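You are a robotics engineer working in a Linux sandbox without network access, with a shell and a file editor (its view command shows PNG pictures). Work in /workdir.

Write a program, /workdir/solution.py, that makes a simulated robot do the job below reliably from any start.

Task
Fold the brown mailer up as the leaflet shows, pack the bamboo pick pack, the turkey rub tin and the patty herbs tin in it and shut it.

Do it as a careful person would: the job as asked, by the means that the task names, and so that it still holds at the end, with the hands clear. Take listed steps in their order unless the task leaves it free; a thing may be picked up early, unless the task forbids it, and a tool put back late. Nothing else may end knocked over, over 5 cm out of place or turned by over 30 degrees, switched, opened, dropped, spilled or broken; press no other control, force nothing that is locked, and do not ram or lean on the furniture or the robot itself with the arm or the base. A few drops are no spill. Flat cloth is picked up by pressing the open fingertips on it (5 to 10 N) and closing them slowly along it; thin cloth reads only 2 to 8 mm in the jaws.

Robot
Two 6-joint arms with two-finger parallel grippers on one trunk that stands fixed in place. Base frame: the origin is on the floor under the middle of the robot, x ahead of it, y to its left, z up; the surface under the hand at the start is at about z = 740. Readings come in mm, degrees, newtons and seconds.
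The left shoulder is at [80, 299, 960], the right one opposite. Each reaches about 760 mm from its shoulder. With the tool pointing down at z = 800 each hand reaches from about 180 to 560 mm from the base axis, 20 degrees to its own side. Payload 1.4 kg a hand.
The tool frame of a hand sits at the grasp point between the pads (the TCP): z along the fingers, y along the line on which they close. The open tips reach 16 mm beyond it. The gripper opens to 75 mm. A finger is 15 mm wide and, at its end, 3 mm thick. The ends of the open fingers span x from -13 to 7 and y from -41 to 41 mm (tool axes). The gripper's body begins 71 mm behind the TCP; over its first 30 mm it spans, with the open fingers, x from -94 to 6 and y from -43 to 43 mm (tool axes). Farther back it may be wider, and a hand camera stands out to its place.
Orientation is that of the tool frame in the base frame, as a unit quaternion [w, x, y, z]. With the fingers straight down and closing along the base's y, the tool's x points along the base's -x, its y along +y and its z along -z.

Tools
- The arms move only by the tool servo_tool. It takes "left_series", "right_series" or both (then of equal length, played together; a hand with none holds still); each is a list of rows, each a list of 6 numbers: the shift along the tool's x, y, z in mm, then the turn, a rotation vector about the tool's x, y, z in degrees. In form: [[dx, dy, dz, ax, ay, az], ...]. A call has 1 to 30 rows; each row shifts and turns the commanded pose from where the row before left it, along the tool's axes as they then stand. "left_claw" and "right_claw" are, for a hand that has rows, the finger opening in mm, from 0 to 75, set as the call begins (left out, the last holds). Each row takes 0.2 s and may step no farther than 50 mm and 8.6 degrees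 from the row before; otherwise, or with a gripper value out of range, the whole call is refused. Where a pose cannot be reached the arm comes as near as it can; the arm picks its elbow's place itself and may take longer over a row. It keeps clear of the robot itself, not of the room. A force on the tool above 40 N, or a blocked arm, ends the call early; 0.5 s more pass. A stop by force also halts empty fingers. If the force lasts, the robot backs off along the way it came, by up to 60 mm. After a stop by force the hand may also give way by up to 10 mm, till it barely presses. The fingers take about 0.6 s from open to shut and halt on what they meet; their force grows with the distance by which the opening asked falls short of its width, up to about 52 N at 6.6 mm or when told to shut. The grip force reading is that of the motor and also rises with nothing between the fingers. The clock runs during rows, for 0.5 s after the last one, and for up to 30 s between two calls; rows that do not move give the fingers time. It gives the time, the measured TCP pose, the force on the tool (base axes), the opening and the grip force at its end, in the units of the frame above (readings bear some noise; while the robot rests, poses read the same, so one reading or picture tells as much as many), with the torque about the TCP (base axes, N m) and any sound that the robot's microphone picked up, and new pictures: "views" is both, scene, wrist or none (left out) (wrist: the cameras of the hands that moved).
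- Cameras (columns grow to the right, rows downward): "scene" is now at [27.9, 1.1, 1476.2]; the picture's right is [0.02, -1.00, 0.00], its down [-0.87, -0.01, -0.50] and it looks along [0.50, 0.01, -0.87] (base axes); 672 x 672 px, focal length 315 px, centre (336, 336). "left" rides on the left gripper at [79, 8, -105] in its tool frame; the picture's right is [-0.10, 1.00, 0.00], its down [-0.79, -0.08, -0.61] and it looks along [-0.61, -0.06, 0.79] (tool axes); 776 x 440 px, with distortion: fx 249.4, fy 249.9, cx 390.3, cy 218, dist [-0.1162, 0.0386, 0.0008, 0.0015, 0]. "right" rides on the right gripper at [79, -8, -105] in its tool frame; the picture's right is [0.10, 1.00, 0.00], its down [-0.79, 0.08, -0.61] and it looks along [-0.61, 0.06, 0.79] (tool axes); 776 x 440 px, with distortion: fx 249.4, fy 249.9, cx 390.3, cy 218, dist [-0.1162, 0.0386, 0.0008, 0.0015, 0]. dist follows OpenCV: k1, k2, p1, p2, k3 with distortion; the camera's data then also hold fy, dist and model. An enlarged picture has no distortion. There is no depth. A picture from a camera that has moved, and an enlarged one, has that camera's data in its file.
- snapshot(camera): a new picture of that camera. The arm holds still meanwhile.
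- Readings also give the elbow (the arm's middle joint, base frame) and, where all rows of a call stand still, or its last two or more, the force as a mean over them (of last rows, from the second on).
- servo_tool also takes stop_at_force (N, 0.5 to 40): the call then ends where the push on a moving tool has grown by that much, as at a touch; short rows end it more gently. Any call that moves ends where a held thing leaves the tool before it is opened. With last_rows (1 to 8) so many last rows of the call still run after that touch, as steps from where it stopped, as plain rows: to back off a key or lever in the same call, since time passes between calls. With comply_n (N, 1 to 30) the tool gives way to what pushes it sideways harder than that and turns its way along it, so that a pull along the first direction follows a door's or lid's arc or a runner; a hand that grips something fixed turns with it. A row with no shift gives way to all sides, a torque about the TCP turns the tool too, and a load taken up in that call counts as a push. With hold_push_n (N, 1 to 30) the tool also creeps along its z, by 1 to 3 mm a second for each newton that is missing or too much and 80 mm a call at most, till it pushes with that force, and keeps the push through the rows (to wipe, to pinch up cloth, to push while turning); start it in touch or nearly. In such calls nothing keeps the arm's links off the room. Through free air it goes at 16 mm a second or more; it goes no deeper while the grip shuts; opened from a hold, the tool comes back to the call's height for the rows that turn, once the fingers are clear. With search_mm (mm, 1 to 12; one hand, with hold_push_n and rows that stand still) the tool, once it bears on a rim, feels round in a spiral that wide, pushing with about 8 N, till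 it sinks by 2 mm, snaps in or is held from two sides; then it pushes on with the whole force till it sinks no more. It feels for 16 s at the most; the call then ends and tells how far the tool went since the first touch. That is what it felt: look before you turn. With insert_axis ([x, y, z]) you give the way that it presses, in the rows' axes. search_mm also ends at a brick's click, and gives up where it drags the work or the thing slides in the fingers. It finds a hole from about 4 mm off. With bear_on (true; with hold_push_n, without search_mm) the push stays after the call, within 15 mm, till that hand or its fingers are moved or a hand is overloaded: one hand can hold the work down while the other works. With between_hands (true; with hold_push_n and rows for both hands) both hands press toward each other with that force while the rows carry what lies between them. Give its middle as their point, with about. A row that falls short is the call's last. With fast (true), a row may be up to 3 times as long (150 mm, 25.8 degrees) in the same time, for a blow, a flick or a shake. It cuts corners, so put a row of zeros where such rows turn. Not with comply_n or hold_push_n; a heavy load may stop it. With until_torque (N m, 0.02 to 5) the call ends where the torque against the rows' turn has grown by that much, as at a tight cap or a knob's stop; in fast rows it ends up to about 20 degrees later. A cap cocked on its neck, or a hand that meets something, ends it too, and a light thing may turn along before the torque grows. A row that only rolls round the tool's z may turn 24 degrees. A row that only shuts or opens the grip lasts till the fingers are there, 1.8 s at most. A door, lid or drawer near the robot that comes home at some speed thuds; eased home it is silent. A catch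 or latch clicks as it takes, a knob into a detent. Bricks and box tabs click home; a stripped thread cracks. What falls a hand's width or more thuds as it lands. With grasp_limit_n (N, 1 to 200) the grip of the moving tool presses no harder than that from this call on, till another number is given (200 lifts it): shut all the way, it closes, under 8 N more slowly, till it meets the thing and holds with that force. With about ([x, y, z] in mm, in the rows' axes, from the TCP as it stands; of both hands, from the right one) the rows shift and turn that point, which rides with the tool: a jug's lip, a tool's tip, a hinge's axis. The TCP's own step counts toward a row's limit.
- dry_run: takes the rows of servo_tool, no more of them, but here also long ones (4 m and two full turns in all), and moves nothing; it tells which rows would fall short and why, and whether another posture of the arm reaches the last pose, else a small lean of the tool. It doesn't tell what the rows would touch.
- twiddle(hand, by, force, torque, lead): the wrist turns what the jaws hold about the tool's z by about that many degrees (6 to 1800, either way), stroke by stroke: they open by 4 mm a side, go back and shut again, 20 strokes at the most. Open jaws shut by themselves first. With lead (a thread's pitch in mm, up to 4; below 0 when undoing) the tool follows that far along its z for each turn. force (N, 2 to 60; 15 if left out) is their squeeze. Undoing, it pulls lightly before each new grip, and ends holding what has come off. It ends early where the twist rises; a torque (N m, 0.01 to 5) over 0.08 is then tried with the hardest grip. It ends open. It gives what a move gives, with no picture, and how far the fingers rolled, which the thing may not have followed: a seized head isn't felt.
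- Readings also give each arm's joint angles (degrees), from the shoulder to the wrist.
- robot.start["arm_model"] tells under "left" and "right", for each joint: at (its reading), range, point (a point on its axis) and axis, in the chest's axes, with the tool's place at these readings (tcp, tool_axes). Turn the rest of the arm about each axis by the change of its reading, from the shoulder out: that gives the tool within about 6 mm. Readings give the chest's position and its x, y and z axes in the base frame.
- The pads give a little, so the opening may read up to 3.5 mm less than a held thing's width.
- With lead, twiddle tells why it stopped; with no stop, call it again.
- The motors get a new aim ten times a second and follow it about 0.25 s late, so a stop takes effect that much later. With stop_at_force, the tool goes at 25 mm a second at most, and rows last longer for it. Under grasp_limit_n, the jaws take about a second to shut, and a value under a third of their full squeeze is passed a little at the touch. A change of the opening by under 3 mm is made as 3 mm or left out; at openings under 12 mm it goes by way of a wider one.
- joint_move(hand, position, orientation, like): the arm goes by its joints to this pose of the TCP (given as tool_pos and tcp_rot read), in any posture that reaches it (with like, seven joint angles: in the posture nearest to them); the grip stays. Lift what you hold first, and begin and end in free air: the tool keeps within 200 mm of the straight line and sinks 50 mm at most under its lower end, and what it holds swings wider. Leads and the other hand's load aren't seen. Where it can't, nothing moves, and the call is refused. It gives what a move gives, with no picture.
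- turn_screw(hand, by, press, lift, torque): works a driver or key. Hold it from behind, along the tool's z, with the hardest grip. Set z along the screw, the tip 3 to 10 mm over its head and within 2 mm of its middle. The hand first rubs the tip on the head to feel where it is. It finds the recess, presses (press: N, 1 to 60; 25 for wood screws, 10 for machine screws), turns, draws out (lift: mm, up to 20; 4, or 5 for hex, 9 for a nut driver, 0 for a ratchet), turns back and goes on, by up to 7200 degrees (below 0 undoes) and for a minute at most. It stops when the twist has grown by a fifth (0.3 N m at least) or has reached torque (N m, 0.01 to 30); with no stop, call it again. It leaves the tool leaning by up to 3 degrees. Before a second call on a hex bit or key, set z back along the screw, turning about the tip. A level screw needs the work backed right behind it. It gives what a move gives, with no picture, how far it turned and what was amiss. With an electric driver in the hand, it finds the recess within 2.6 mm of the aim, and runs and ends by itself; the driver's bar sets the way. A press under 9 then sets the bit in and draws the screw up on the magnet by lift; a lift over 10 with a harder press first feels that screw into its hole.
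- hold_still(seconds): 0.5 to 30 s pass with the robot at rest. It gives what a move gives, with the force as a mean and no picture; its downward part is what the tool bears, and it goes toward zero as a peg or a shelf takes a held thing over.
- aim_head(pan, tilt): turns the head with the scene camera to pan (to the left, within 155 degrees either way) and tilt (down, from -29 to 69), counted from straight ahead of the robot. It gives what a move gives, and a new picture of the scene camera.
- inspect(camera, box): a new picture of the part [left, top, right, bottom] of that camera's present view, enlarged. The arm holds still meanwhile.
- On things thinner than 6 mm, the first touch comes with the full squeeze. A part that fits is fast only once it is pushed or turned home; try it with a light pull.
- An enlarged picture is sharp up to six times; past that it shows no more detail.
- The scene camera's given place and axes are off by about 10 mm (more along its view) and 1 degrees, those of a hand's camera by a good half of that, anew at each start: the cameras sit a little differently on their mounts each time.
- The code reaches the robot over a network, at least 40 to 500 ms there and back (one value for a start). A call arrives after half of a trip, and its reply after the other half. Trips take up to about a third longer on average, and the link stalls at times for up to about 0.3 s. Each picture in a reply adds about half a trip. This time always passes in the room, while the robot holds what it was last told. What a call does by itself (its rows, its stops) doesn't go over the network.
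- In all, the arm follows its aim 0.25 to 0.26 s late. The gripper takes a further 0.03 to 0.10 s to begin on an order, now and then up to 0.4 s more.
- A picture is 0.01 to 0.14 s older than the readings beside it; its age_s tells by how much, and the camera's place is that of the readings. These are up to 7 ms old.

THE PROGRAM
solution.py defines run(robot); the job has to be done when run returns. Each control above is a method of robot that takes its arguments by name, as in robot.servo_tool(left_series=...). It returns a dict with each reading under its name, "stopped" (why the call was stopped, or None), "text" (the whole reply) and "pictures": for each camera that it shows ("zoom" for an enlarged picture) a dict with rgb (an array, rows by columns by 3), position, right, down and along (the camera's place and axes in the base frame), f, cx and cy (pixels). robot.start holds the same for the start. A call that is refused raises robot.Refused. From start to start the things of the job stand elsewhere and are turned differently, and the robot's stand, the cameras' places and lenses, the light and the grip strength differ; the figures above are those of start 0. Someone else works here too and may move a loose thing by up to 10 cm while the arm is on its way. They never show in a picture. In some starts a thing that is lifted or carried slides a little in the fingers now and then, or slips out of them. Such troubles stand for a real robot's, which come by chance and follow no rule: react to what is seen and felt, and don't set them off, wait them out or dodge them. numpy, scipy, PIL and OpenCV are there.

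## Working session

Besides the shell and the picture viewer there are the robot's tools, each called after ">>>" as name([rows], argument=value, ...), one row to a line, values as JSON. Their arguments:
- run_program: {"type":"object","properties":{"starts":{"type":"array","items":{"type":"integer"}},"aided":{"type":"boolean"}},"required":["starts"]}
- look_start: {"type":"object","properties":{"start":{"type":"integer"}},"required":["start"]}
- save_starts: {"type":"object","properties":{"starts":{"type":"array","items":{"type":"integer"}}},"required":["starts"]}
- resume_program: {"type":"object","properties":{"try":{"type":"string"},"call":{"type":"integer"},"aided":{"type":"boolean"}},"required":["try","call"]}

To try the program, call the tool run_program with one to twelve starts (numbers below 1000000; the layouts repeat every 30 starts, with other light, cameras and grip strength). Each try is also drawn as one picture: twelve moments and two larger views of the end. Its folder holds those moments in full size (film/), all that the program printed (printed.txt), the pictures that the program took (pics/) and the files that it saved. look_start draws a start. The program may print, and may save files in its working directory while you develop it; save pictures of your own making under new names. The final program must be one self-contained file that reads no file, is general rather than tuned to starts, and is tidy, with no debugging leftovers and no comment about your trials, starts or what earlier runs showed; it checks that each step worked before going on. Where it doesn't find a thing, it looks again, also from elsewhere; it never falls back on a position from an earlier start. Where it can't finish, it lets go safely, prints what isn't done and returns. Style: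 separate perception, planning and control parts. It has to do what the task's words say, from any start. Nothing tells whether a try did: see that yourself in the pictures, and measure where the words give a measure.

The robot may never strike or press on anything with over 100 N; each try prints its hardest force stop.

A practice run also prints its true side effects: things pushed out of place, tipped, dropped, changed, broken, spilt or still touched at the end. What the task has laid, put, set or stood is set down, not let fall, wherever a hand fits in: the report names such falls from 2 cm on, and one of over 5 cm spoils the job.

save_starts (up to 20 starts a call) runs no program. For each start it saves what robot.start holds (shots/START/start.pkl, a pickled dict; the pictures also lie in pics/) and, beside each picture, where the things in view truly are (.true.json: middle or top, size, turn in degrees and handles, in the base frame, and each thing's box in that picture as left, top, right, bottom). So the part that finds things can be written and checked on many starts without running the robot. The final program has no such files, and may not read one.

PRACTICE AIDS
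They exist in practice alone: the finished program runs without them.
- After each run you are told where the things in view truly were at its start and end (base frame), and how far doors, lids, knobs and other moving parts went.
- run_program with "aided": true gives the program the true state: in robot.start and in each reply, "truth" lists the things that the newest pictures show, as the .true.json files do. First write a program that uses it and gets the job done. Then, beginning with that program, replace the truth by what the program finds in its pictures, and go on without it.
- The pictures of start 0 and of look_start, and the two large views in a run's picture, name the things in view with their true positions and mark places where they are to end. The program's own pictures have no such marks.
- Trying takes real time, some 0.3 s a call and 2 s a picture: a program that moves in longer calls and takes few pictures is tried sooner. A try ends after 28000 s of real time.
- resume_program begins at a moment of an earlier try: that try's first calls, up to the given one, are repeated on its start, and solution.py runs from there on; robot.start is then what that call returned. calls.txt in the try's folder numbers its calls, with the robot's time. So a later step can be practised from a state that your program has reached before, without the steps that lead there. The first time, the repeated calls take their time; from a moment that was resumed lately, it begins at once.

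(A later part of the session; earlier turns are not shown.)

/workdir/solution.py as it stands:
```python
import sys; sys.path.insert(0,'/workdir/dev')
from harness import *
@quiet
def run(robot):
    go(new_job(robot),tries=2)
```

```bash
cd /workdir && cat src/36_track.py dev/harness.py
```

```text
# ======================================================================================
# Perception: the mailer in any state of folding
#
# The edges of its panels are matched to the pictures of all cameras at once: where card meets
# something else by the change of hue, where card lies before card by the change of light.
# ======================================================================================

class Edges:
    """Points along the cut edges and the creases of all panels, on the flat blank."""

    def __init__(self, spacing=6.0):
        panels, points, normals, cut = [], [], [], []
        for index, (name, panel) in enumerate(PANELS.items()):
            for edge, (a, b) in enumerate(zip(panel.outline, np.roll(panel.outline, -1, 0))):
                along, count = unit([*(b - a), 0]), int(np.linalg.norm(b - a) // spacing)
                on_crease = np.linalg.norm(np.cross(panel.axis, [*(a + b) / 2, CARD / 2] - panel.pivot)) < 0.5
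                if edge not in panel.joined or (on_crease and panel.parent):
                    for share in (np.arange(count) + 0.5) / max(count, 1):
                        panels.append(index)
                        points.append([*(a + share * (b - a)), CARD / 2])
                        normals.append([along[1], -along[0], 0])
                        cut.append(not on_crease)
        self.panels, self.points, self.normals, self.cut = map(np.array, (panels, points, normals, cut))


def hangs_on(name, crease):
    return name is not None and (name == crease or hangs_on(PANELS[name].parent, crease))


def _panel_map():
    """Which panel covers each square millimetre of the blank, counted from 1."""
    cells = np.zeros((500, 500), np.uint8)
    for index, panel in enumerate(PANELS.values()):
        cv2.fillPoly(cells, [np.round(panel.outline + MAP_ORIGIN).astype(np.int32)], index + 1)
    return cells.T


EDGES = Edges()
MAP_ORIGIN = np.array([250, 160])
PANEL_MAP = _panel_map()
MOVED_BY = np.array([[hangs_on(name, crease) for crease in CREASES] for name in PANELS])


def first_hits(frames, eye, points):
    """How far before each point the line of sight first meets a panel: below 0 behind it, minus infinity if it meets none."""
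    turns, shifts = frames[:, :3, :3], frames[:, :3, 3]
    origins, rays = (eye - shifts)[:, None] @ turns, (points - eye) @ turns
    shares = (CARD / 2 - origins[..., 2]) / (rays[..., 2] + 1e-9)
    cells = np.clip(origins[..., :2] + shares[..., None] * rays[..., :2] + MAP_ORIGIN + 0.5, 0, 499).astype(int)
    hit = (PANEL_MAP[cells[..., 0], cells[..., 1]] == np.arange(1, len(frames) + 1)[:, None]) & (shares > 0)
    return (1 - np.where(hit, shares, np.inf).min(0)) * np.linalg.norm(points - eye, axis=1)


class SeenEdges:
    """The mailer's edge points as a camera would see them.  `across` points out of the panel, square to the line of sight."""

    def __init__(self, mailer, eye):
        frames = np.array([mailer.frame(name) for name in PANELS])
        turns = frames[EDGES.panels, :3, :3]
        middles = np.einsum("nij,nj->ni", turns, EDGES.points) + frames[EDGES.panels, :3, 3]
        outward, faces = np.einsum("nij,nj->ni", turns, EDGES.normals), turns[:, :, 2]
        rays = (middles - eye) / np.linalg.norm(middles - eye, axis=1)[:, None]
        across = np.cross(np.cross(faces, outward), rays)
        self.length = np.linalg.norm(across, axis=1) + 1e-9
        self.breadth = np.abs((across * outward).sum(1)) / self.length
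        self.across = across * (np.sign((across * outward).sum(1)) / self.length)[:, None]
        self.outward, self.middles = outward, middles
        thickness = CARD / 2 * np.where(EDGES.cut, np.abs((faces * self.across).sum(1)), 1)
        self.rims = middles + thickness[:, None] * self.across
        visible = first_hits(frames, eye, middles - 2 * outward) < 2
        backdrop = first_hits(frames, eye, self.rims + 2.5 * self.across)
        folds = np.abs([0, *mailer.angles.values()])[EDGES.panels] > 45
        self.skyline = visible & np.isinf(backdrop)
        self.inner = visible & np.isfinite(backdrop) & (backdrop < 2) & (EDGES.cut | folds)


class Sight:
    """What a picture says of the card: how much each pixel is like it, and where it has sharp lines.  NaN where hidden."""

    def __init__(self, view, card_brownness, obstacles):
        self.view, self.eye = view, view.camera[:3, 3]
        hidden = np.zeros(view.rgb.shape[:2], np.uint8)
        for part in obstacles:
            pixels = view.pixels(part)
            pixels = np.clip(pixels[np.isfinite(pixels[:, 0])], -9999, 9999).astype(np.int32)
            if len(pixels) > 2:
                cv2.fillConvexPoly(hidden, cv2.convexHull(pixels), 1)
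        hues = hue(view.rgb)
        coloured = np.abs(hues[..., 0] + 0.62 * hues[..., 1] - 0.02) > 0.3
        hidden |= cv2.dilate(cv2.morphologyEx(coloured.astype(np.uint8), cv2.MORPH_OPEN, np.ones((3, 3))), np.ones((7, 7)))
        unknown = np.where(hidden, np.nan, 0).astype(np.float32)
        self.brown = np.minimum(brownness(view.rgb) - card_brownness, 0.1) + unknown
        self.card = np.clip((self.brown + 0.24) / 0.16, 0, 1)
        light = np.log(view.rgb[..., 0] + view.rgb[..., 1] + 30)
        slopes = [cv2.Sobel(light, cv2.CV_32F, dx, 1 - dx) ** 2 for dx in (0, 1)]
        ridges = np.sqrt(cv2.GaussianBlur(sum(slopes), (0, 0), 1.2))
        self.ridges = ridges / np.median(ridges[brownness(view.rgb) > card_brownness - 0.3]) + unknown
        self.lines = np.clip((cv2.dilate(np.nan_to_num(self.ridges), np.ones((5, 5))) - 2.2) / 2, 0, 1) + unknown

    def read(self, picture, points):
        return self.sample(picture, self.view.pixels(points))

    @staticmethod
    def sample(picture, pixels):
        flat = np.nan_to_num(pixels, nan=-9, posinf=-9, neginf=-9).astype(np.float32).reshape(-1, pixels.shape[-2], 2)
        return cv2.remap(picture, flat, None, cv2.INTER_LINEAR, borderValue=np.nan).reshape(pixels.shape[:-1])

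    def support(self, edges, slack, move=lambda points: points):
        """How much the picture speaks for these edges, each within some slack.  `move` may give many places for them."""
        depth = np.minimum(slack / (edges.breadth + 1e-3), 14)[:, None]
        inside = self.read(self.card, move(edges.middles - depth * edges.outward))
        outside = self.read(self.card, move(edges.rims + slack * edges.across))
        lines = self.read(self.lines, move(edges.middles))
        weight = edges.length * np.minimum(edges.breadth / 0.25, 1)
        score = np.nan_to_num(inside - 1) + np.nan_to_num(inside * (1 - 1.7 * outside)) * edges.skyline
        return (weight * score + edges.length * np.nan_to_num(inside * 0.6 * (lines - 0.4)) * edges.inner).sum(-1)

    def offsets(self, edges, span):
        """How far across each edge point the nearest fitting edge of the picture lies, and how sure it is (NaN if hidden)."""
        points = np.where(edges.skyline[:, None], edges.rims, edges.middles)
        pixels = self.view.pixels(points)
        steps = self.view.pixels(points + edges.across) - pixels
        pixel = (steps / np.linalg.norm(steps, axis=1)[:, None])[:, None]
        offsets = np.linspace(-span, span, int(2 * span) + 9)
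        line = pixels[:, None] + offsets[:, None] * steps[:, None]
        gate = self.sample(self.card, line - 3 * pixel) * (1 - self.sample(self.card, line + 3 * pixel))
        drop = self.sample(self.brown, line - pixel) - self.sample(self.brown, line + pixel)
        ridges = self.sample(self.ridges, line)
        strength = np.where(edges.skyline[:, None], drop / 0.15, ridges / 4)
        fitting = np.where(edges.skyline[:, None], gate, (ridges > 2.8) * self.sample(self.card, line))
        peaks = (strength > np.roll(strength, 1, 1)) & (strength >= np.roll(strength, -1, 1))
        weight = np.nan_to_num(peaks * fitting * np.exp(-0.5 * (offsets / span) ** 2) / np.maximum(strength, 1) ** 0.7)
        found, score = peak_offsets(np.nan_to_num(strength), weight, offsets)
        trust = np.clip(2 * score - 0.5, 0, 1) * edges.length * (edges.skyline + 0.4 * edges.inner)
        return found, trust + 0 * gate[:, len(offsets) // 2]


class Tracker:
    """Fits the mailer to pictures, beginning with what is expected.

    A crease is the less sure, the more it is expected to have moved since it was last seen; `doubts` holds the least
    spread for each.  `holds` lists the gripped panels, each with points between the fingers (base frame) and where on
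    the flat blank these are.
    """

    PIVOT = PANELS["back"].pivot

    def __init__(self, expected, seen, doubts, sights, holds):
        self.expected, self.sights, self.holds = expected, sights, holds
        self.changes = np.array([expected.angles[crease] - seen.angles[crease] for crease in CREASES])
        rocking = [2, 10, 2] if abs(expected.tilt()) > 8 else [0.2, 0.2, 0.2]
        folding = np.maximum([doubts[crease] for crease in CREASES], (10 + 0.4 * np.abs(self.changes)) * (self.changes != 0))
        self.spreads = np.r_[25, 25, rocking, 8, folding]

    def state(self, values):
        """The mailer after a shift and a turn about its back crease, and with its creases folded further."""
        place = self.expected.place @ pose(self.PIVOT) @ twist(values[:6]) @ pose(-self.PIVOT)
        return Mailer(place, dict(zip(CREASES, values[6:] + list(self.expected.angles.values()))))

    def locate(self, reach):
        """The best fit within a reach of the expected place, and the share of the outline in view that agrees with it."""
        values = self._refine(np.zeros(len(self.spreads)), [], (4, 4))[0]
        values = self._search_place(values, reach)
        if np.abs(self.changes).max() > 20:
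            values = max([values] + [np.r_[values[:6], -share * self.changes] for share in np.linspace(0, 1, 21)], key=self._merit)
        for index in 6 + np.flatnonzero(self.spreads[6:] > 5):
            values = self._search_angle(values, index)
        values, agreement = self._refine(values, self.sights, (14, 10, 7, 5, 3, 3))
        return self.state(values), agreement

    def _search_place(self, values, reach):
        mailer, step = self.state(values), max(reach / 10, 5)
        edges = [SeenEdges(mailer, sight.eye) for sight in self.sights]
        shifts = np.stack(np.meshgrid(*[np.arange(-reach, reach + 1, step)] * 2, [0]), -1).reshape(-1, 3)
        pivot, best = carry(mailer.place, self.PIVOT), (-np.inf, None)
        for yaw in np.arange(-reach, reach + 1, 2 * step) / 4:
            def move(points):
                return carry(about(pivot, rot_z(yaw)), points) + (shifts @ self.expected.place[:3, :3].T * [1, 1, 0])[:, None]
            scores = sum(sight.support(seen, step, move) for sight, seen in zip(self.sights, edges))
            scores -= 0.2 * np.linalg.norm(shifts, axis=1) + 0.5 * abs(yaw)
            if scores.max() > best[0]:
                best = scores.max(), np.r_[shifts[scores.argmax()], 0, 0, yaw, np.zeros(len(CREASES))]
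        return values + best[1]

    def _search_angle(self, values, index):
        crease = CREASES[index - 6]
        panel, spread = PANELS[crease], self.spreads[index]
        lever = np.linalg.norm(np.cross(panel.axis, EDGES.points[MOVED_BY[EDGES.panels, index - 6]] - panel.pivot), axis=1).max()
        step = min(np.degrees(7 / lever), 4)
        changes = np.arange(-(2.5 * spread // step), 2.5 * spread // step + 1) * step
        changes = changes[np.abs(self.expected.angles[crease] + changes - 75) < 105]
        return max([values] + [np.r_[values[:index], change, values[index + 1:]] for change in changes], key=self._merit)

    def _merit(self, values):
        mailer = self.state(values)
        return (sum(sight.support(SeenEdges(mailer, sight.eye), 4) for sight in self.sights)
                - 2 * np.abs(values / self.spreads)[6:].sum() - np.log1p(self._slips(mailer)[0] ** 2).sum())

    def _slopes(self, mailer, panels, points, directions):
        """How far points of panels move along directions, for each unit of each value."""
        axes = np.vstack([mailer.place[:3, :3].T] + [mailer.direction(crease, *PANELS[crease].axis) for crease in CREASES])
        pivots = np.array([carry(mailer.place, self.PIVOT)] * 3 + [mailer.point(crease, *PANELS[crease].pivot) for crease in CREASES])
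        turning = np.radians(np.cross(points, directions) @ axes.T - directions @ np.cross(axes, pivots).T)
        turning[:, 3:] *= MOVED_BY[panels]
        return np.c_[directions @ self.expected.place[:3, :3], turning]

    def _slips(self, mailer):
        """How far the gripped panels are from the fingers, in units of what is likely; and the slopes of that."""
        misses, slopes = [np.zeros(0)], [np.zeros((0, len(self.spreads)))]
        for name, points, on_blank in self.holds:
            frame = mailer.frame(name)
            for direction in (frame[:3, :3] / [5, 5, 1.5]).T:
                misses.append((points - carry(frame, on_blank)) @ direction)
                slopes.append(self._slopes(mailer, list(PANELS).index(name), carry(frame, on_blank), np.tile(direction, (len(points), 1))))
        return np.concatenate(misses), np.vstack(slopes)

    def _refine(self, values, sights, spans):
        """Robust least squares on the edges.  Each camera may sit a little off its known place."""
        count, agreed, in_view = len(values), 0, 0
        play = np.concatenate([self.spreads] + [[0.3] * 3 + [0.02] * 3 if sight.view.name == "scene" else [1.5] * 3 + [0.5] * 3
                                                for sight in sights])
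        values = np.r_[values, np.zeros(len(play) - count)]
        for span in spans:
            mailer, agreed, in_view = self.state(values[:count]), 0, 0
            misses, slopes = self._slips(mailer)
            rows = [(misses, np.pad(slopes, ((0, 0), (0, len(play) - count))), np.ones(len(misses)))]
            for index, sight in enumerate(sights):
                edges, own = SeenEdges(mailer, sight.eye), slice(count + 6 * index, count + 6 * index + 6)
                slopes = np.zeros((len(edges.rims), len(play)))
                slopes[:, :count] = self._slopes(mailer, EDGES.panels, edges.rims, edges.across)
                slopes[:, own] = np.c_[edges.across, np.radians(np.cross(edges.rims - sight.eye, edges.across))]
                drift = (slopes[:, own] @ values[own])[:, None] * edges.across
                edges.rims, edges.middles = edges.rims + drift, edges.middles + drift
                found, trust = sight.offsets(edges, span)
                used, scale = trust > 0, max(span / 3.5, 1.2)
                rows.append((found[used] / scale, slopes[used] / scale, 0.4 * trust[used]))
                clear = edges.skyline & np.isfinite(trust) & (edges.breadth > 0.2)
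                agreed, in_view = agreed + (clear & used & (np.abs(found) < 2)).sum(), in_view + clear.sum()
            misses, slopes, trust = (np.concatenate(column) for column in zip(*rows))
            step = np.zeros(len(play))
            for _ in range(4):
                weighted = slopes.T * trust / (1 + (misses - slopes @ step) ** 2)
                step = np.linalg.solve(weighted @ slopes + np.diag(play ** -2.0), weighted @ misses - values / play ** 2)
            values = values + step
        return values[:count], agreed / (in_view + 20)
"""Development only: logging, truth, checkpoints, data set."""
import sys, os, time, pickle, glob, traceback, copy
import core
from core import *
np.set_printoptions(precision=1,suppress=True,linewidth=200)
MOCK=False; AIDED=True; WRISTS=True
LOG=open('log.txt','a'); T0=time.time()
def log(*a): print(*a,file=LOG,flush=True)
core.print=log
class Wrap:
    def __init__(s,robot,n=0): s.r=robot; s.n=n; s.start=robot.start; s.Refused=robot.Refused; s.last=robot.start
    def __getattr__(s,k):
        def f(**kw):
            s.n+=1; r=getattr(s.r,k)(**kw); s.last=r
            sh=[q for q in r if 'out of reach' in q]
            if sh or r.get('stopped'): log('  !!',s.n,k,r.get('stopped'),[(q[:5],str(r[q])[:150]) for q in sh])
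            if r.get('heard'): log('  sound',s.n,r['heard'])
            return r
        return f
NAMES={'front wall':'front','back wall':'back','lid':'lid','tuck flap':'tuck'}
for a,b in (('front ear','front_ear'),('back ear','back_ear'),('outer wall','outer'),('wall top','rim'),('inner wall','inner'),('lid wing','wing')):
    NAMES['right '+a]=b+'+'; NAMES['left '+a]=b+'-'
SHORT={n:(n[0]+'e'+n[-1] if 'ear' in n else n[0]+n[-1] if n[-1] in '+-' else n[0].upper()) for n in PANELS}
PIV={'wing':(87,172.8),'front_ear':(95,-88.8),'back_ear':(95,88.8),'rim':(161.2,0),'outer':(98.2,0),'inner':(168,0),'lid':(0,119.5),'tuck':(0,229),'back':(0,56.4),'front':(0,-56.4)}
def fmt(a): return ' '.join(f'{SHORT[k]}{v:.0f}' for k,v in a.items() if abs(v)>1.5)
def true_mailer(things,old=None):
    """Mailer in the true base frame from a truth list."""
    ang={NAMES[t['name'][13:]]:t['now'] for t in things if 'now' in t}
    m=[t for t in things if t['name']=='brown mailer']
    place=on_table(*m[0]['centre'][:2],m[0]['yaw']) if m else old.place
    ml=Mailer(np.eye(4),{**(old.angles if old else {}),**ang}); src=[];dst=[]
    for t in things:
        n=NAMES.get(t['name'][13:])
        if not n: continue
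        k=PANELS[n].parent; ok=True
        while k!='floor': ok&=k in ang; k=PANELS[k].parent
        if ok: p=PIV[n.rstrip('+-')]; src.append(ml.point(n,p[0]*(-1 if n[-1]=='-' else 1),p[1],1.4)); dst.append(t['pivot'])
    if m: src.append((0,0,1.4)); dst.append(m[0]['centre'])
    if len(src)>=3:
        v=minimise(lambda v:np.r_[(carry(place@twist(v),src)-dst).ravel(),v[3:]*.1],np.zeros(6),5); place=place@twist(v)
    if np.degrees(np.arccos(min(place[2,2],1)))<1.2 and place[2,3]<742: place=levelled(place)
    ml.place=place
    return ml,ang
def truth_text(r):
    o=''; ang={}
    for t in r.get('truth') or []:
        n=t['name']
        if n=='brown mailer': o=f"[{t['centre'][0]:.0f},{t['centre'][1]:.0f},{t['yaw']:.0f}"+(f" t{t['tilt']:.0f}" if t['tilt']>1 else '')+'] '+o
        elif 'now' in t: ang[NAMES[n[13:]]]=t['now']
        elif 'centre' in t and JOB and JOB[0].step_name[:3] in ('lay','pac'): o+=f"{n[:3]}({t['centre'][0]:.0f},{t['centre'][1]:.0f},{t['centre'][2]:.0f}) "
    return o+fmt(ang)
JOB=[]; LAST_T=['']
def where():
    st=[f for f in traceback.extract_stack() if f.filename.endswith(('core.py','solution.py')) and f.name not in('work','line','follow','swing','run','carry_out','look','locate','<genexpr>')]
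    return '>'.join(f.name for f in st[-2:])+f':{st[-1].lineno}' if st else ''
play0=Rig._play
def play(rig,aims,claws=None,**k):
    try: play0(rig,aims,claws,**k)
    finally:
        if not MOCK:
            job=JOB[0]; I=job.mailer.place[:3,:3].T if job.mailer else np.eye(3); o=''
            for h in aims:
                g=rig.goal[h]; f=lambda v:','.join(f'{x:.0f}' for x in v)
                o+=f" {h[0]}<{f(I@(rig.point(h,g.point)-g.place()))}|{f(I@rig.push(h,g.point))}|{rig.opening(h):.1f}>"
            t=truth_text(rig.reply); log(rig.robot.n,where(),o,t if t!=LAST_T[0] else ''); LAST_T[0]=t
Rig._play=play
def slim(v):
    v=copy.copy(v); v.rgb=None; v.raw=cv2.imencode('.png',v.raw)[1]; return v
def fat(v):
    v.raw=cv2.imdecode(v.raw,1); v.rgb=cv2.GaussianBlur(v.raw.astype(np.float32),(0,0),0.8); return v
def gauge_from(job,things):
    m=[t for t in things if t['name']=='brown mailer']
    if m: job.gauge=job.mailer.place@inverse(on_table(*m[0]['centre'][:2],m[0]['yaw'])); log('gauge',job.gauge[:2,3],f'{yaw_of(job.gauge):.2f}')
THINGS={}; view0=Rig.view; locate0=Tracker.locate; look0=Job.look
def view(rig,*a,**k):
    v=view0(rig,*a,**k); THINGS.update({t['name']:t for t in rig.robot.last.get('truth') or []}); return v
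Rig.view=view
def look(job,*a,**k):
    if MOCK: job.seen=job.mailer; return
    THINGS.clear(); look0(job,*a,**k)
Job.look=look
def locate(tr,reach):
    t0=time.time(); m,agree=locate0(tr,reach); job=JOB[0]; rig=job.rig; ml,ang,err=m,{},''
    if THINGS and hasattr(job,'gauge'):
        ml,ang=true_mailer(list(THINGS.values()),Mailer(inverse(job.gauge)@m.place,m.angles)); ml=Mailer(job.gauge@ml.place,ml.angles)
        e=difference(m.place,ml.place); err=' '.join(f'{SHORT[c]}{m.angles[c]-ml.angles[c]:+.0f}' for c in ang if abs(m.angles[c]-ml.angles[c])>4)
        if np.linalg.norm(e[:2])>3 or abs(e[5])>1.2 or abs(m.tilt()-ml.tilt())>2: err+=f' {e}'
    pickle.dump(dict(where=where(),step=job.step_name,views={s.view.name:slim(s.view) for s in tr.sights},prior=tr.expected,truth=ml,known=list(ang),arms=rig.arms,holds=tr.holds,
        spreads=dict(zip(CREASES,tr.spreads[6:])),seen=job.seen,levels={k:np.median(v) for k,v in rig.calibration.card_brownness.items()},
        joints={h:rig.read_joints(h) for h in HANDS},openings={h:rig.opening(h) for h in HANDS},holder=job.holder,grips=dict(job.grips)),open(f'look_{rig.robot.n:03d}.pkl','wb'))
    log(rig.robot.n,'LOOK',where(),m.place[:2,3],f'{yaw_of(m.place):.1f}',f'tilt {m.tilt():.0f}' if abs(m.tilt())>1 else '',fmt({c:a for c,a in m.angles.items() if abs(a)>4 and c not in job.latched}),
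        f'| off {apart(tr.expected.place,m.place):.0f} a{agree:.2f}',f'ERR {err}' if err else '',f"t={rig.reply['time']:.0f} real={time.time()-T0:.0f}")
    return m,agree
Tracker.locate=locate
Rig.reply_of_picture=property(lambda rig:rig.robot.last)
Item.__reduce__=lambda s:(item_named,(s.name,))
def item_named(n): return next(i for i in ITEMS if i.name==n)
def save(job,name):
    if MOCK: return
    rb=job.rig.robot; job.rig.robot=None
    for v,_,_ in job.rig.calibration.fingertips: v.raw=v.rgb=None
    pickle.dump((rb.n,job),open(f'ck_{name}.pkl','wb')); job.rig.robot=rb
def load(robot,run,start,name):
    n,job=pickle.load(open(f'/workdir/runs/{run:03d}_start{start}/ck_{name}.pkl','rb')); job.rig.robot=Wrap(robot,n); JOB[:]=[job]
    return job
def new_job(robot):
    job=Job(Wrap(robot)); JOB[:]=[job]; job.step_name=''; return job
def go(job,first=0,last=99,tries=None):
    if tries: core.TRIES=tries
    for i,(name,step) in enumerate(core.STEPS):
        if not first<=i<=last: continue
        job.step_name=name; log(f'=== {i} {name} call {job.rig.robot.n}'); save(job,i)
        if not carry_out(job,name,step): log('FAILED',i,name); print('FAILED',i,name); return False
        if step is calibrate and not MOCK:
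            c=job.rig.calibration; n=len(c.sightings); m=c._misses(np.concatenate([c.arms[h].errors for h in HANDS]+[c.scene_errors]+c.places))
            log('cal',[s[0][0] for s in c.sightings].count('l'),'of',n,'tips',len(c.fingertips),'rms',np.sqrt((m[:6*n]**2).reshape(-1,6).mean(0)),'scene',c.scene_errors,m[6*n+4*len(c.fingertips):][:6*len(c.places)])
            gauge_from(job,job.rig.robot.last.get('truth') or [])
        if step is survey: log('front',job.layout.table.front,'home',job.layout.home,'flat',job.layout.flat[0,3],{i.name[:3]:p[:2,3] for i,p in job.places.items()})
    save(job,min(last+1,len(core.STEPS))); log('END call',job.rig.robot.n); return True
def quiet(f):
    def run(robot):
        try: f(robot)
        except Exception as e:
            log('EXC',[f'{os.path.basename(t.filename)}:{t.lineno}' for t in traceback.extract_tb(e.__traceback__)[1:]],repr(e)); print('EXC',repr(e))
            if MOCK: raise
    return run
```

```bash
cd /workdir && ls runs | tail -12; sed -n '/=== 4/,$p' runs/061_start0/log.txt | cut -c1-190 | head -70
```

```text
057_start14
058_start14
059_start14
060_start0
060_start14
060_start16
061_start0
061_start11
061_start2
061_start28
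061_start5
061_start8
=== 4 fold the back and front walls call 216
219 LOOK fold_long_walls:2029 [329.1   3.9] -94.5   | off 1 a0.93  t=290 real=325
220 take_flat_wing>hold:1802  r<1,-2,-0|-0,-0,-0|0.0> 
223 LOOK take_flat_wing>hold:1803 [329.1   3.6] -94.4   | off 0 a0.93  t=299 real=329
224 take_flat_wing>hold:1805  r<2,0,-1|-0,0,-0|0.0> 
225 take_flat_wing>hold:1806  r<-1,2,5|-0,1,-2|0.0> [330,9,-93] 
226 take_flat_wing>hold:1809  r<2,-3,-4|0,-0,-14|0.0> 
229 LOOK take_flat_wing>hold:1810 [329.5   3.8] -94.4   | off 1 a0.91  t=304 real=336
230 take_flat_wing>pry_wing:1928  l<-1,0,2|0,0,-1|30.0> 
231 take_flat_wing>pry_wing:1929  l<-2,-0,-0|0,0,-0|30.0> r<2,-3,-4|0,-0,-14|0.0> 
232 take_flat_wing>pry_wing:1931  l<-5,1,4|1,1,-2|30.0> r<2,-3,-4|1,-0,-14|0.0> 
233 take_flat_wing>pry_wing:1933  l<5,-1,0|4,-0,-3|30.4> r<-2,-4,-3|-2,-0,-14|0.0> 
234 take_flat_wing>pry_wing:1935  l<-7,-0,-8|5,-1,1|30.5> r<-2,-3,-3|-2,-0,-14|0.0> [330,9,-93] w-30
235 take_flat_wing>pry_wing:1936  l<-4,0,-4|0,-1,1|30.0> r<2,-3,-4|1,-0,-14|0.0> [330,9,-93] w-10
238 LOOK fold_long_walls>take_flat_wing:1946 [329.6   3.9] -94.4  w-9 | off 0 a0.91  t=315 real=351
239 fold_long_walls>take_flat_wing:1949  l<-2,1,-2|0,-0,1|30.0> r<2,-3,-4|1,-0,-14|0.0> 
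240 take_flat_wing>pry_wing:1928  l<-2,1,-1|0,0,0|30.0> 
241 take_flat_wing>pry_wing:1929  l<-2,1,-2|-0,-1,1|30.0> r<2,-3,-4|1,-0,-14|0.0> 
242 pry_wing>settle:1667  l<0,1,-2|-0,-1,2|30.0> 
243 take_flat_wing>pry_wing:1931  l<-0,2,4|1,0,-1|30.0> r<2,-3,-4|1,-0,-14|0.0> [330,9,-93] w-8
244 take_flat_wing>pry_wing:1933  l<2,-1,0|5,0,-3|30.4> r<-2,-3,-3|-2,-0,-14|0.0> 
245 take_flat_wing>pry_wing:1935  l<8,-1,-3|4,-1,-0|30.2> r<-2,-3,-3|-2,-0,-14|0.0> [331,9,-94] w-54
246 take_flat_wing>pry_wing:1936  l<-2,-1,-3|0,-0,1|30.0> r<2,-3,-4|1,-0,-14|0.0> [331,9,-94] w-24
249 LOOK fold_long_walls>take_flat_wing:1946 [329.9   3.9] -94.5  w-24 | off 0 a0.91  t=327 real=367
250 fold_long_walls>take_flat_wing:1953  l<-1,-1,-1|0,-0,0|50.0> r<2,-3,-4|1,-0,-14|0.0> 
  !! 251 servo_tool stopped in row 1 (left hand): the force on the tool passed its limit at 40 N (the readings are from after the stop); the commanded pose is now the measured one []
252 fold_long_walls>take_flat_wing:1954  l<0,0,0|0,0,0|50.0> r<0,0,0|0,0,0|0.0> [332,9,-93] w-24
Trying to fold the back and front walls: a move was cut short (stopped in row 1 (left hand): the force on the tool passed its limit at 40 N (the readings are from after the stop); the comman
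253 let_go_of_all>let_go:1764  l<0,0,0|0,0,0|50.0> r<0,0,0|0,0,0|0.0> 
254 let_go_of_all>let_go:1769  l<1,-0,-2|-0,-1,1|50.0> r<0,0,-0|0,-0,0|0.0> 
255 let_go_of_all>park:1754  l<0,0,3|-0,-0,-2|50.0> 
256 let_go_of_all>let_go:1764  r<0,0,0|0,-0,0|0.0> 
257 let_go_of_all>let_go:1769  r<2,-3,-4|0,0,1|0.0> 
258 let_go_of_all>park:1754  r<3,-1,1|-1,1,-0|0.0> [332,9,-93] 
261 LOOK fold_long_walls:2029 [330.9   4.4] -94.3  w-23 | off 2 a0.94  t=342 real=384
262 take_flat_wing>hold:1802  r<3,-3,-2|-0,1,-0|0.0> [332,9,-93] w-24
265 LOOK take_flat_wing>hold:1803 [330.9   4. ] -94.2  w-24 | off 1 a0.94  t=347 real=389
266 take_flat_wing>hold:1805  r<3,-4,-6|-0,0,1|0.0> 
267 take_flat_wing>hold:1806  r<0,0,5|-1,2,-3|0.0> [334,10,-93] w-24
268 take_flat_wing>hold:1809  r<0,-4,-4|1,-0,-14|0.0> 
271 LOOK take_flat_wing>hold:1810 [333.6   5.3] -93.8  w-24 | off 4 a0.92  t=352 real=396
272 take_flat_wing>pry_wing:1928  l<1,-2,0|0,1,-0|30.0> 
273 take_flat_wing>pry_wing:1929  l<-0,-3,1|0,1,-1|30.0> r<1,-4,-4|1,-0,-14|0.0> [334,10,-93] w-18
274 pry_wing>settle:1667  l<1,2,1|0,1,-1|30.0> [334,10,-93] w-17
275 pry_wing>settle:1667  l<1,2,1|0,0,-1|30.0> 
276 pry_wing>settle:1667  l<1,1,-0|0,0,-1|30.0> [334,10,-93] w-15
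277 take_flat_wing>pry_wing:1931  l<-6,1,4|1,1,-3|30.0> r<1,-4,-4|1,-0,-14|0.0> [334,10,-93] w-9
278 take_flat_wing>pry_wing:1933  l<11,-3,1|4,0,-3|30.2> r<-3,-5,-3|-2,0,-14|0.0> [334,10,-93] w-17
279 take_flat_wing>pry_wing:1935  l<21,-4,-4|1,-1,1|30.1> r<-3,-5,-3|-2,-0,-14|0.0> [335,10,-93] w-70
280 take_flat_wing>pry_wing:1936  l<0,-2,-2|-0,-0,0|30.0> r<1,-4,-4|1,-0,-14|0.0> [335,10,-93] w-33
283 LOOK fold_long_walls>take_flat_wing:1946 [333.9   5.3] -93.9  w-33 | off 0 a0.91  t=366 real=414
284 fold_long_walls>take_flat_wing:1953  l<-1,-1,0|1,1,-0|50.0> r<1,-5,-4|1,0,-14|0.0> 
285 fold_long_walls>take_flat_wing:1954  l<-4,1,3|2,2,-2|50.0> r<1,-4,-4|1,0,-14|0.0> 
286 take_flat_wing>settle:1667  l<-3,1,3|3,2,-2|49.9> 
287 take_flat_wing>settle:1667  l<-3,2,2|3,2,-3|49.9> 
288 take_flat_wing>settle:1667  l<-2,2,2|4,2,-3|49.9> 
289 fold_long_walls>take_flat_wing:1956  l<0,3,3|3,1,-3|50.0> r<1,-4,-4|1,0,-14|0.0> 
290 take_flat_wing>pinch:1827  l<7,-5,-5|-0,-0,-0|2.4> r<1,-4,-4|1,0,-14|0.0> [335,10,-93] w-42
291 take_flat_wing>let_go:1764  r<-1,5,5|-0,-0,-1|0.0> 
292 take_flat_wing>let_go:1769  r<3,-2,-6|0,-0,2|0.0> 
293 raise_back_wall>hold:1802  r<1,-3,-1|-2,4,-3|0.0> 
296 LOOK raise_back_wall>hold:1803 [333.8   5.2] -94.0  w-43 | off 0 a0.92  t=382 real=438
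297 raise_back_wall>hold:1805  r<4,-6,-2|-2,4,-5|0.0> [334,10,-93] w-42
298 raise_back_wall>hold:1806  r<1,-3,4|-4,7,-9|0.0> [335,10,-93] w-42
299 raise_back_wall>hold:1809  r<3,-8,-5|0,2,-17|0.0> 
302 LOOK raise_back_wall>hold:1810 [333.3   5. ] -94.0  w-43 | off 1 a0.84  t=387 real=449
303 fold_long_walls>raise_back_wall:1967  l<-3,-2,-11|1,-2,-1|2.5> r<4,-9,-5|-1,3,-18|0.0> [331,11,-91] B110 L5
304 raise_back_wall>let_go:1764  r<-4,5,5|-0,-0,-1|0.0> [330,11,-91] B110 L4
305 raise_back_wall>let_go:1769  r<3,-2,-1|-2,3,-3|0.0> [329,10,-92] L4
306 fold_long_walls>raise_back_wall:1971  r<5,-2,-0|-1,4,-4|0.0> [327,10,-92] L4 B110
```

```bash
cd /workdir && sed -n '/=== 4/,/=== 5/p' runs/061_start11/log.txt | cut -c1-170 | head -70; cat tools/mock.py | head -80
```

```text
=== 4 fold the back and front walls call 119
122 LOOK fold_long_walls:2029 [414.   -4.8] -85.8   | off 0 a0.88  t=161 real=163
123 take_flat_wing>hold:1802  r<-1,-2,-2|0,-1,0|0.0> 
126 LOOK take_flat_wing>hold:1803 [414.   -4.7] -85.8   | off 0 a0.90  t=170 real=168
127 take_flat_wing>hold:1805  r<1,-1,-0|-0,0,-0|0.0> 
128 take_flat_wing>hold:1806  r<-1,2,3|-0,0,-1|0.0> 
129 take_flat_wing>hold:1809  r<1,-5,-7|0,-0,-11|0.0> 
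132 LOOK take_flat_wing>hold:1810 [413.5  -4.5] -85.8   | off 1 a0.84  t=175 real=174
133 take_flat_wing>pry_wing:1928  l<0,1,-2|-0,-0,1|29.9> 
134 take_flat_wing>pry_wing:1929  l<-0,1,-1|-0,-0,0|29.9> r<1,-5,-7|0,-0,-11|0.0> 
135 take_flat_wing>pry_wing:1931  l<-5,2,3|1,1,-1|29.9> r<1,-5,-7|0,-0,-11|0.0> 
136 take_flat_wing>pry_wing:1933  l<5,-1,0|5,0,-3|30.4> r<-2,-4,-6|-2,-1,-11|0.0> 
137 take_flat_wing>pry_wing:1935  l<-7,-1,-9|5,-1,0|30.4> r<-2,-4,-6|-2,-0,-11|0.0> [424,-7,-86] w-28
138 take_flat_wing>pry_wing:1936  l<-2,1,-5|0,-1,2|29.9> r<1,-4,-7|0,-0,-11|0.0> [424,-8,-86] w-9
141 LOOK fold_long_walls>take_flat_wing:1946 [414.   -4.4] -85.9  w-9 | off 1 a0.90  t=186 real=190
142 fold_long_walls>take_flat_wing:1949  l<-1,1,-5|-0,-1,1|29.9> r<1,-4,-7|0,-0,-11|0.0> 
143 take_flat_wing>pry_wing:1928  l<-0,-1,-4|-0,-1,1|29.9> 
144 take_flat_wing>pry_wing:1929  l<-2,-1,-2|-0,-1,1|29.9> r<1,-4,-7|0,-0,-11|0.0> 
145 pry_wing>settle:1667  l<1,1,0|-0,-0,0|29.9> 
146 take_flat_wing>pry_wing:1931  l<0,2,4|0,0,-1|30.1> r<1,-4,-7|0,-0,-11|0.0> 
147 take_flat_wing>pry_wing:1933  l<2,-1,-0|5,1,-3|30.4> r<-2,-4,-7|-2,-0,-11|0.0> 
148 take_flat_wing>pry_wing:1935  l<4,-2,-5|4,-1,-0|30.3> r<-2,-4,-6|-2,-0,-11|0.0> [424,-7,-86] w-49
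149 take_flat_wing>pry_wing:1936  l<-1,-0,-3|0,-0,1|29.9> r<2,-4,-7|0,-0,-11|0.0> [424,-7,-86] w-23
152 LOOK fold_long_walls>take_flat_wing:1946 [414.3  -4.2] -86.1  w-22 | off 1 a0.89  t=196 real=207
153 fold_long_walls>take_flat_wing:1953  l<-2,-2,-3|1,1,0|50.0> r<2,-4,-7|0,-0,-11|0.0> 
154 fold_long_walls>take_flat_wing:1954  l<-2,2,2|1,0,-0|50.0> r<2,-4,-7|0,-0,-11|0.0> 
155 take_flat_wing>settle:1667  l<-1,2,2|1,1,-1|50.0> 
156 take_flat_wing>settle:1667  l<-1,2,2|1,1,-1|50.0> 
157 take_flat_wing>settle:1667  l<-1,2,2|1,1,-1|50.0> 
158 fold_long_walls>take_flat_wing:1956  l<3,-1,2|1,0,-1|50.0> r<2,-4,-7|0,-0,-11|0.0> 
159 take_flat_wing>pinch:1827  l<3,-3,-4|-1,-0,0|2.4> r<2,-4,-7|0,-0,-11|0.0> [424,-7,-86] w-41
160 take_flat_wing>let_go:1764  r<-2,4,7|-0,1,-2|0.0> 
161 take_flat_wing>let_go:1769  r<-1,1,-2|-0,-0,1|0.0> 
162 raise_back_wall>hold:1802  r<1,1,1|-1,2,-2|0.0> 
165 LOOK raise_back_wall>hold:1803 [414.5  -4.3] -86.1  w-41 | off 0 a0.92  t=212 real=230
166 raise_back_wall>hold:1805  r<0,1,-2|1,-1,2|0.0> [424,-8,-86] w-41
167 raise_back_wall>hold:1806  r<-1,2,2|-0,0,-0|0.0> [425,-8,-86] w-41
168 raise_back_wall>hold:1809  r<0,-5,-5|1,-1,-11|0.0> 
171 LOOK raise_back_wall>hold:1810 [414.1  -4.5] -86.1  w-41 | off 0 a0.83  t=216 real=239
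172 fold_long_walls>raise_back_wall:1967  l<-6,-3,-8|2,-0,-4|2.6> r<0,-6,-5|1,0,-12|0.0> [421,-7,-84] B110 L4
173 raise_back_wall>let_go:1764  r<-1,5,5|-1,1,-2|0.0> 
174 raise_back_wall>let_go:1769  r<-1,2,-1|1,-3,3|0.0> [421,-7,-84] L4
175 fold_long_walls>raise_back_wall:1971  r<-2,-2,-4|1,-4,5|0.0> [420,-7,-85] L4 B110
176 fold_long_walls>overfold_back_wall:1978  l<-8,-2,-7|-0,-1,-2|2.6> [407,-84,-84] w--9 L6
179 LOOK fold_long_walls>overfold_back_wall:1980 [396.2 -81.8] -84.1  B137 | off 28 a0.90 ERR w-+7 t=229 real=270
180 fold_long_walls>overfold_back_wall:1983  r<-2,0,-2|0,-0,1|0.0> [407,-84,-84] w--9 be--2 be+-2 L6 B136
181 fold_long_walls>overfold_back_wall:1984  r<-0,1,-2|0,-0,1|0.0> [406,-84,-84] w--9 be+-2 B137 L5 be--2
182 fold_long_walls>overfold_back_wall:1986  r<0,-4,-6|0,-5,-25|0.0> l<-0,-0,2|-1,-1,-0|2.6> [405,-85,-85] w--19 be+-35 B151 be--35
183 fold_long_walls>overfold_back_wall:1989  r<0,-5,-7|0,-5,-25|0.0> l<-2,2,2|2,3,-1|2.6> [405,-85,-85] w--14 be+-44 B152 be--44 L-30
184 fold_long_walls>overfold_back_wall:1990  r<-2,1,0|-0,-0,0|0.0> l<-0,-3,-2|-0,-0,-2|2.6> [403,-87,-85] w--12 B136 be+-20 L-12 be--20
185 fold_long_walls>overfold_back_wall:1992  r<-2,-3,-1|0,-0,0|0.0> [403,-87,-85] w--12 be--20 L-12 be+-20 B136
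186 overfold_back_wall>stand_by:1757  r<0,-0,0|-0,0,-0|0.0> [402,-87,-85] w--11 be--20 L-12 B136
187 fold_long_walls>overfold_back_wall:1994  l<1,-2,-1|0,-0,-1|2.6> [403,-89,-86] w--3 be--20 L-12 B101
188 fold_long_walls>offer_front_wall:2003  l<3,-1,-2|-0,-0,-2|2.6> [449,-31,-63 t22] w-8 be--7 L-11 B74
191 LOOK fold_long_walls>offer_front_wall:2005 [437.7 -28.3] -62.5 tilt 22 B74 L-13 be--6 w-10 | off 12 a0.88  t=250 real=311
192 fold_long_walls>offer_front_wall:2009  r<2,-1,-1|-1,4,-1|72.4> [449,-31,-63 t23] w-8 be--7 L-11 B74
193 fold_long_walls>offer_front_wall:2010  r<1,-0,-3|0,0,-0|72.4> 
194 offer_front_wall>pinch:1827  r<2,2,5|-0,-1,-1|2.2> [450,-30,-62 t28] w-8 F10 be--7 L-10 B78
195 fold_long_walls>offer_front_wall:2014  l<0,-1,-3|0,0,-0|30.4> [451,-29,-62 t29] w-3 F9 be--7 L-10 B78
196 fold_long_walls>offer_front_wall:2015  l<0,-1,-8|-1,-0,1|30.4> [451,-29,-62 t29] F8 w-3 be--7 L-10
197 offer_front_wall>park:1754  l<-1,0,-2|0,-1,1|30.4> [451,-29,-62 t29] F8 B78 be+-7 L-10
198 fold_long_walls>raise_front_wall:2022  r<1,1,-4|0,2,-7|2.4> [433,1,-80] F78 B78 be+-14 L-10
201 LOOK fold_long_walls>raise_front_wall:2025 [422.4   4.6] -80.2  F78 B78 L-10 be--14 | off 7 a0.89 ERR be++13 t=268 real=344
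=== 5 fold the left ears call 201
"""Runs the steps against a perfect kinematic robot without pictures. usage: mock.py layout first last ; env CHECK=1 for clearances"""
import sys,os,pickle,glob,json,traceback; sys.path.insert(0,'/workdir/dev'); os.chdir('/tmp'); open('log.txt','w')
import harness, core
from core import *
np.set_printoptions(precision=0,suppress=True); del print
FRONTS=[170,225,295,315,250,175,210,195,180,245,205,305,215,235,355,205,190,275,315,250,295,210,200,195,245,325,225,300,245,205]
class Mock:
    Refused=Exception; start=None
    def bind(s,job): s.job=job; s.rig=job.rig; s.T=dict(job.rig.sent); s.q={h:job.rig.read_joints(h) for h in HANDS}; s.w={h:job.rig.opening(h) for h in HANDS}; s.t=0
    def reply(s):
        r=dict(stopped=None,text='',time=s.t,pictures={})
        for h in HANDS:
            x,y,z,w=Rotation.from_matrix(s.T[h][:3,:3]).as_quat(); q=s.q[h]
            r.update({h+'_tool_pos':s.T[h][:3,3],h+'_tcp_rot':[w,x,y,z],h+'_joint angles':[q[0],q[1],0,*q[2:]],h+'_grip_width':s.w[h],h+'_ft_force':[0,0,0],h+'_finger_force':0})
        return r
    def servo_tool(s,**k):
        for h in HANDS:
            for row in k.get(h+'_series',[]): assert np.linalg.norm(row[:3])<=50 and np.linalg.norm(row[3:])<=8.6,row
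            s.w[h]=k.get(h+'_claw',s.w[h]); g=s.job.grips.get(h)
            if g and k.get(h+'_claw')==0: s.w[h]=next((i.width for i in ITEMS if i.name==g),3)
        for h in HANDS:
            if k.get(h+'_series'): s.q[h]=s.rig.joints[h]; s.T[h]=s.rig.arms[h].as_read(s.q[h])
        s.t+=.7+.2*max(len(k.get(h+'_series',[])) for h in HANDS)
        r=s.reply()
        if k.get('grasp_limit_n')==5: r['heard']='click'
        return r
    def hold_still(s,**k): return s.reply()
    def snapshot(s,camera,box=None):
        p=dict(rgb=np.zeros((8,8,3),np.uint8),position=[0,0,1500],right=[0,-1,0],down=[-1,0,0],along=[0,0,-1],f=300,cx=4,cy=4); r=s.reply(); r['pictures']={camera:p,'zoom':p}; return r
    inspect=snapshot
class FakeTable:
    def __init__(s,front): s.front=front
    def room(s,p): p=np.atleast_2d(p); return np.maximum(np.minimum(np.hypot(np.maximum(s.front+455-p[:,0],0),np.maximum(np.abs(p[:,1])-230,0)),520-np.abs(p[:,1])),0)
m=Mock(); harness.MOCK=True
if os.environ.get('CHECK'): exec(open('/workdir/tools/mock_check.py').read())
def one(s,first,last):
    m.start=pickle.load(open(f'/workdir/shots/{s}/start.pkl','rb')); job=harness.new_job(m); m.bind(job); tr={}
    for f in glob.glob(f'/workdir/shots/{s}/pics/*.true.json'): tr.update({t['name']:t for t in json.load(open(f))['things']})
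    P=lambda n:on_table(*tr[n]['centre'][:2],tr[n]['yaw'])
    job.mailer=job.seen=Mailer(P('brown mailer')); job.places={i:P(i.name) for i in ITEMS}; packed=set(); out=[]
    Job.find_blank=Job.find_items=lambda *a:None; core.item_in_view=lambda *a:0; core.Table=lambda *a:FakeTable(FRONTS[s]); Rig.look_over=lambda r:None
    core.place_inside=lambda job,i:np.eye(4) if i in packed else packed.add(i)
    Calibration.add_round=lambda c,p,sc,v:(c.places.append([*p[:2,3],yaw_of(p)]),out.append(f'cal{len(v)}'),9)[2]
    def slide(job,sl):
        slide0(job,sl); x=list(sl.values())[0]
        if len(sl)==2: job.mailer=Mailer(pose(x.step[:3])@about(x.middle,turn(x.step[3:]))@job.mailer.place); p=job.mailer.place; out.append(f'B{p[:2,3]}{yaw_of(p):.0f}')
        else: out.append(f'i{x.point(1)[:2]}')
    Job.slide=slide
    core.print=lambda t:out.append(t)
    harness.go(job,first,last,tries=1); sys.stdout.write(' '.join(map(str,(s,round(m.t),'s',job.rig.robot.n,'calls',*out)))+'\n')
slide0=Job.slide
for s in (range(30) if sys.argv[1]=='all' else map(int,sys.argv[1].split(','))): one(s,int(sys.argv[2]),int(sys.argv[3]))
```

```bash
cd /workdir && cat src/22_arm.py && sed -n 250,253p runs/061_start0/calls.txt | cut -c1-300; cat runs/061_start0/printed.txt | head
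```

```text
# ======================================================================================
# Models: the arms
# ======================================================================================

JOINTS = [0, 1, 3, 4, 5, 6]
TIP = np.array([0.0, 0.0, 16.0])
PADS = np.array([[0.0, 0.0, 14.0], [0.0, 0.0, -2.0], [-10.0, 0.0, 4.0]])
WIDE_OPEN = 75.0
POINTING_DOWN = np.diag([-1.0, 1.0, -1.0])
JOINT_STIFFNESS = np.array([80.0, 80.0, 80.0, 10.0, 10.0, 10.0])
READY_JOINTS = np.array([20.0, 25.0, 105.0, 30.0, 90.0, 0.0])
FRICTION_LEAD = np.array([0.12, 0.26, 0.17, 0.11, 0.15, 0.14])


def read_pose(reply, hand):
    w, x, y, z = reply[hand + "_tcp_rot"]
    return pose(reply[hand + "_tool_pos"], Rotation.from_quat([x, y, z, w]).as_matrix())


def read_joints(reply, hand):
    return np.array(reply[hand + "_joint angles"], float)[JOINTS]


def _block(xs, ys, zs):
    return np.array([(x, y, z) for x in xs for y in ys for z in zs], float)


def _rod(start, end, radius):
    ball = np.array([unit(corner) for corner in _block(*[(-1, 0, 1)] * 3) if corner.any()])
    return np.vstack([start + radius * ball, end + radius * ball])


def hand_parts(opening):
    """Convex pieces that enclose a hand (tool frame): its fingers, their rail, the motor and the camera."""
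    gap = opening / 2
    fingers = [np.vstack([_block((-9, 7), (gap - 1, gap + 5), [17]), _block((-96, 8), (gap - 1, gap + 29), [-71])]) * [1, side, 1]
               for side in (-1, 1)]
    return fingers + [_block((-97, 9), (-56, 56), (-108, -69)), _rod([-44, 0, -135], [-44, 0, -215], 46),
                      _rod([0, 0, -125], [80, 0, -120], 14), _rod([85, 0, -112], [85, 0, -112], 32)]


class ArmModel:
    """Kinematics of one arm: as its motors read it, and as it truly stands.

    The true pose adds joint offsets, sag under the arm's weight and a shift of its foot.
    These, with the seat of the hand camera, are the `errors` that the calibration finds.
    """

    SPREAD = np.r_[[2, 2.5, 2.5, 5, 3, 3], [0.15, 0.25, 1.0, 1.0], [3, 3, 3, 0.5, 0.5, 0.5], [5, 5, 5, 0.6, 0.6, 0.6]]

    def __init__(self, description, chest, camera_seat):
        self.zero = np.array(description["at"], float)[JOINTS]
        self.limits = np.array(description["range"], float)[JOINTS]
        self.points = np.array(description["point"], float)[JOINTS] + chest
        self.axes = np.array([unit(description["axis"][joint]) for joint in JOINTS])
        self.tool = pose(np.array(description["tcp"]) + chest,
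                         Rotation.from_matrix(np.array(description["tool_axes"]).T).as_matrix())
        self.camera_seat = camera_seat
        self.errors = np.zeros(len(self.SPREAD))

    def chain(self, joints):
        """Tool pose, and a point and the axis of each joint, at these readings."""
        rotation, shift = np.eye(3), np.zeros(3)
        points, axes = np.empty((6, 3)), np.empty((6, 3))
        for i in range(6):
            points[i], axes[i] = rotation @ self.points[i] + shift, rotation @ self.axes[i]
            rotation = rotation @ turn(self.axes[i] * (joints[i] - self.zero[i]))
            shift = points[i] - rotation @ self.points[i]
        return pose(shift, rotation) @ self.tool, points, axes

    def as_read(self, joints):
        return self.chain(joints)[0]

    def jacobian(self, joints, point=(0, 0, 0)):
        tool, points, axes = self.chain(joints)
        return np.vstack([np.cross(axes, carry(tool, point) - points).T, axes.T])

    def weight_torques(self, joints):
        """Torques (N m) of the arm's own weight on joints 2 to 5."""
        tool, points, axes = self.chain(joints)
        centres = np.array([(points[1] + points[2]) / 2, (points[2] + points[3]) / 2, points[4], points[5],
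                            carry(tool, [-35, 0, -95])])
        weights = np.array([1.3, 1.0, 0.45, 0.4, 0.7]) * 9.81e-3
        arms = [weights[i - 1:] @ (centres[i - 1:] - points[i]) for i in range(1, 5)]
        return np.array([axis[1] * arm[0] - axis[0] * arm[1] for axis, arm in zip(axes[1:5], arms)])

    def truly(self, joints, errors=None, torques=None):
        errors = self.errors if errors is None else errors
        bent = joints + errors[:6]
        bent[1:5] += errors[6:10] * (self.weight_torques(joints) if torques is None else torques)
        foot = pose(errors[10:13]) @ about(self.points[0], turn(errors[13:16]))
        return foot @ self.as_read(bent)

    def body(self, joints, opening):
        """Convex pieces that enclose the hand and the arm (base frame)."""
        tool, (read, points, _) = self.truly(joints), self.chain(joints)
        wrist = carry(tool @ inverse(read), points[3:5])
        links = [_rod(points[1], points[2], 62), _rod(points[2], wrist[0], 58), _rod(wrist[0], wrist[1], 62)]
        return [carry(tool, part) for part in hand_parts(opening)] + links

    def seat(self, errors=None):
        """Pose of the hand camera in the tool frame."""
        return self.camera_seat @ twist((self.errors if errors is None else errors)[16:22])

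    def solve(self, goal, joints, forward=None):
        """Joint readings near `joints` that bring the tool to the goal, or None."""
        forward = forward or self.truly
        joints = np.array(joints, float)
        scale = np.array([1, 1, 1, 200, 200, 200.0])
        for _ in range(40):
            miss = difference(goal, forward(joints))
            miss = np.r_[miss[:3], np.radians(miss[3:])] * scale
            if np.linalg.norm(miss) < 0.05:
                return joints
            jacobian = self.jacobian(joints) * scale[:, None]
            step = np.degrees(np.linalg.solve(jacobian.T @ jacobian + 25 * np.eye(6), jacobian.T @ miss))
            joints += step * min(1.0, 20 / np.abs(step).max())
        return None

    def margin(self, joints):
        """How far the joint nearest to its limit is from it."""
        return min((joints - self.limits[:, 0]).min(), (self.limits[:, 1] - joints).min())

    def ease(self, tool):
        """The joints' margin at a tool pose; below 0 if the pose is out of reach or the camera meets the trunk."""
        joints = self.solve(tool, READY_JOINTS)
        camera = carry(tool, [90, 0, -115])
        return -1.0 if joints is None or (camera[0] < 180 and camera[2] < 950) else self.margin(joints)

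    def bearing(self, place):
        """Heading and distance of a place from the shoulder."""
        offset = place[:2] - self.points[0][:2]
        return np.degrees(np.arctan2(offset[1], offset[0])), np.linalg.norm(offset)

    def yield_to(self, joints, force, point, torque=(0, 0, 0)):
        """How far the soft joints' aim must lead them for a point of the tool to push with this force."""
        return np.degrees(self.jacobian(joints, point).T @ np.r_[force, torque] / 1000 / JOINT_STIFFNESS)


250 329.9 s servo_tool
251 331.0 s servo_tool
252 332.1 s hold_still
253 332.9 s servo_tool
FAILED 4 fold the back and front walls
```

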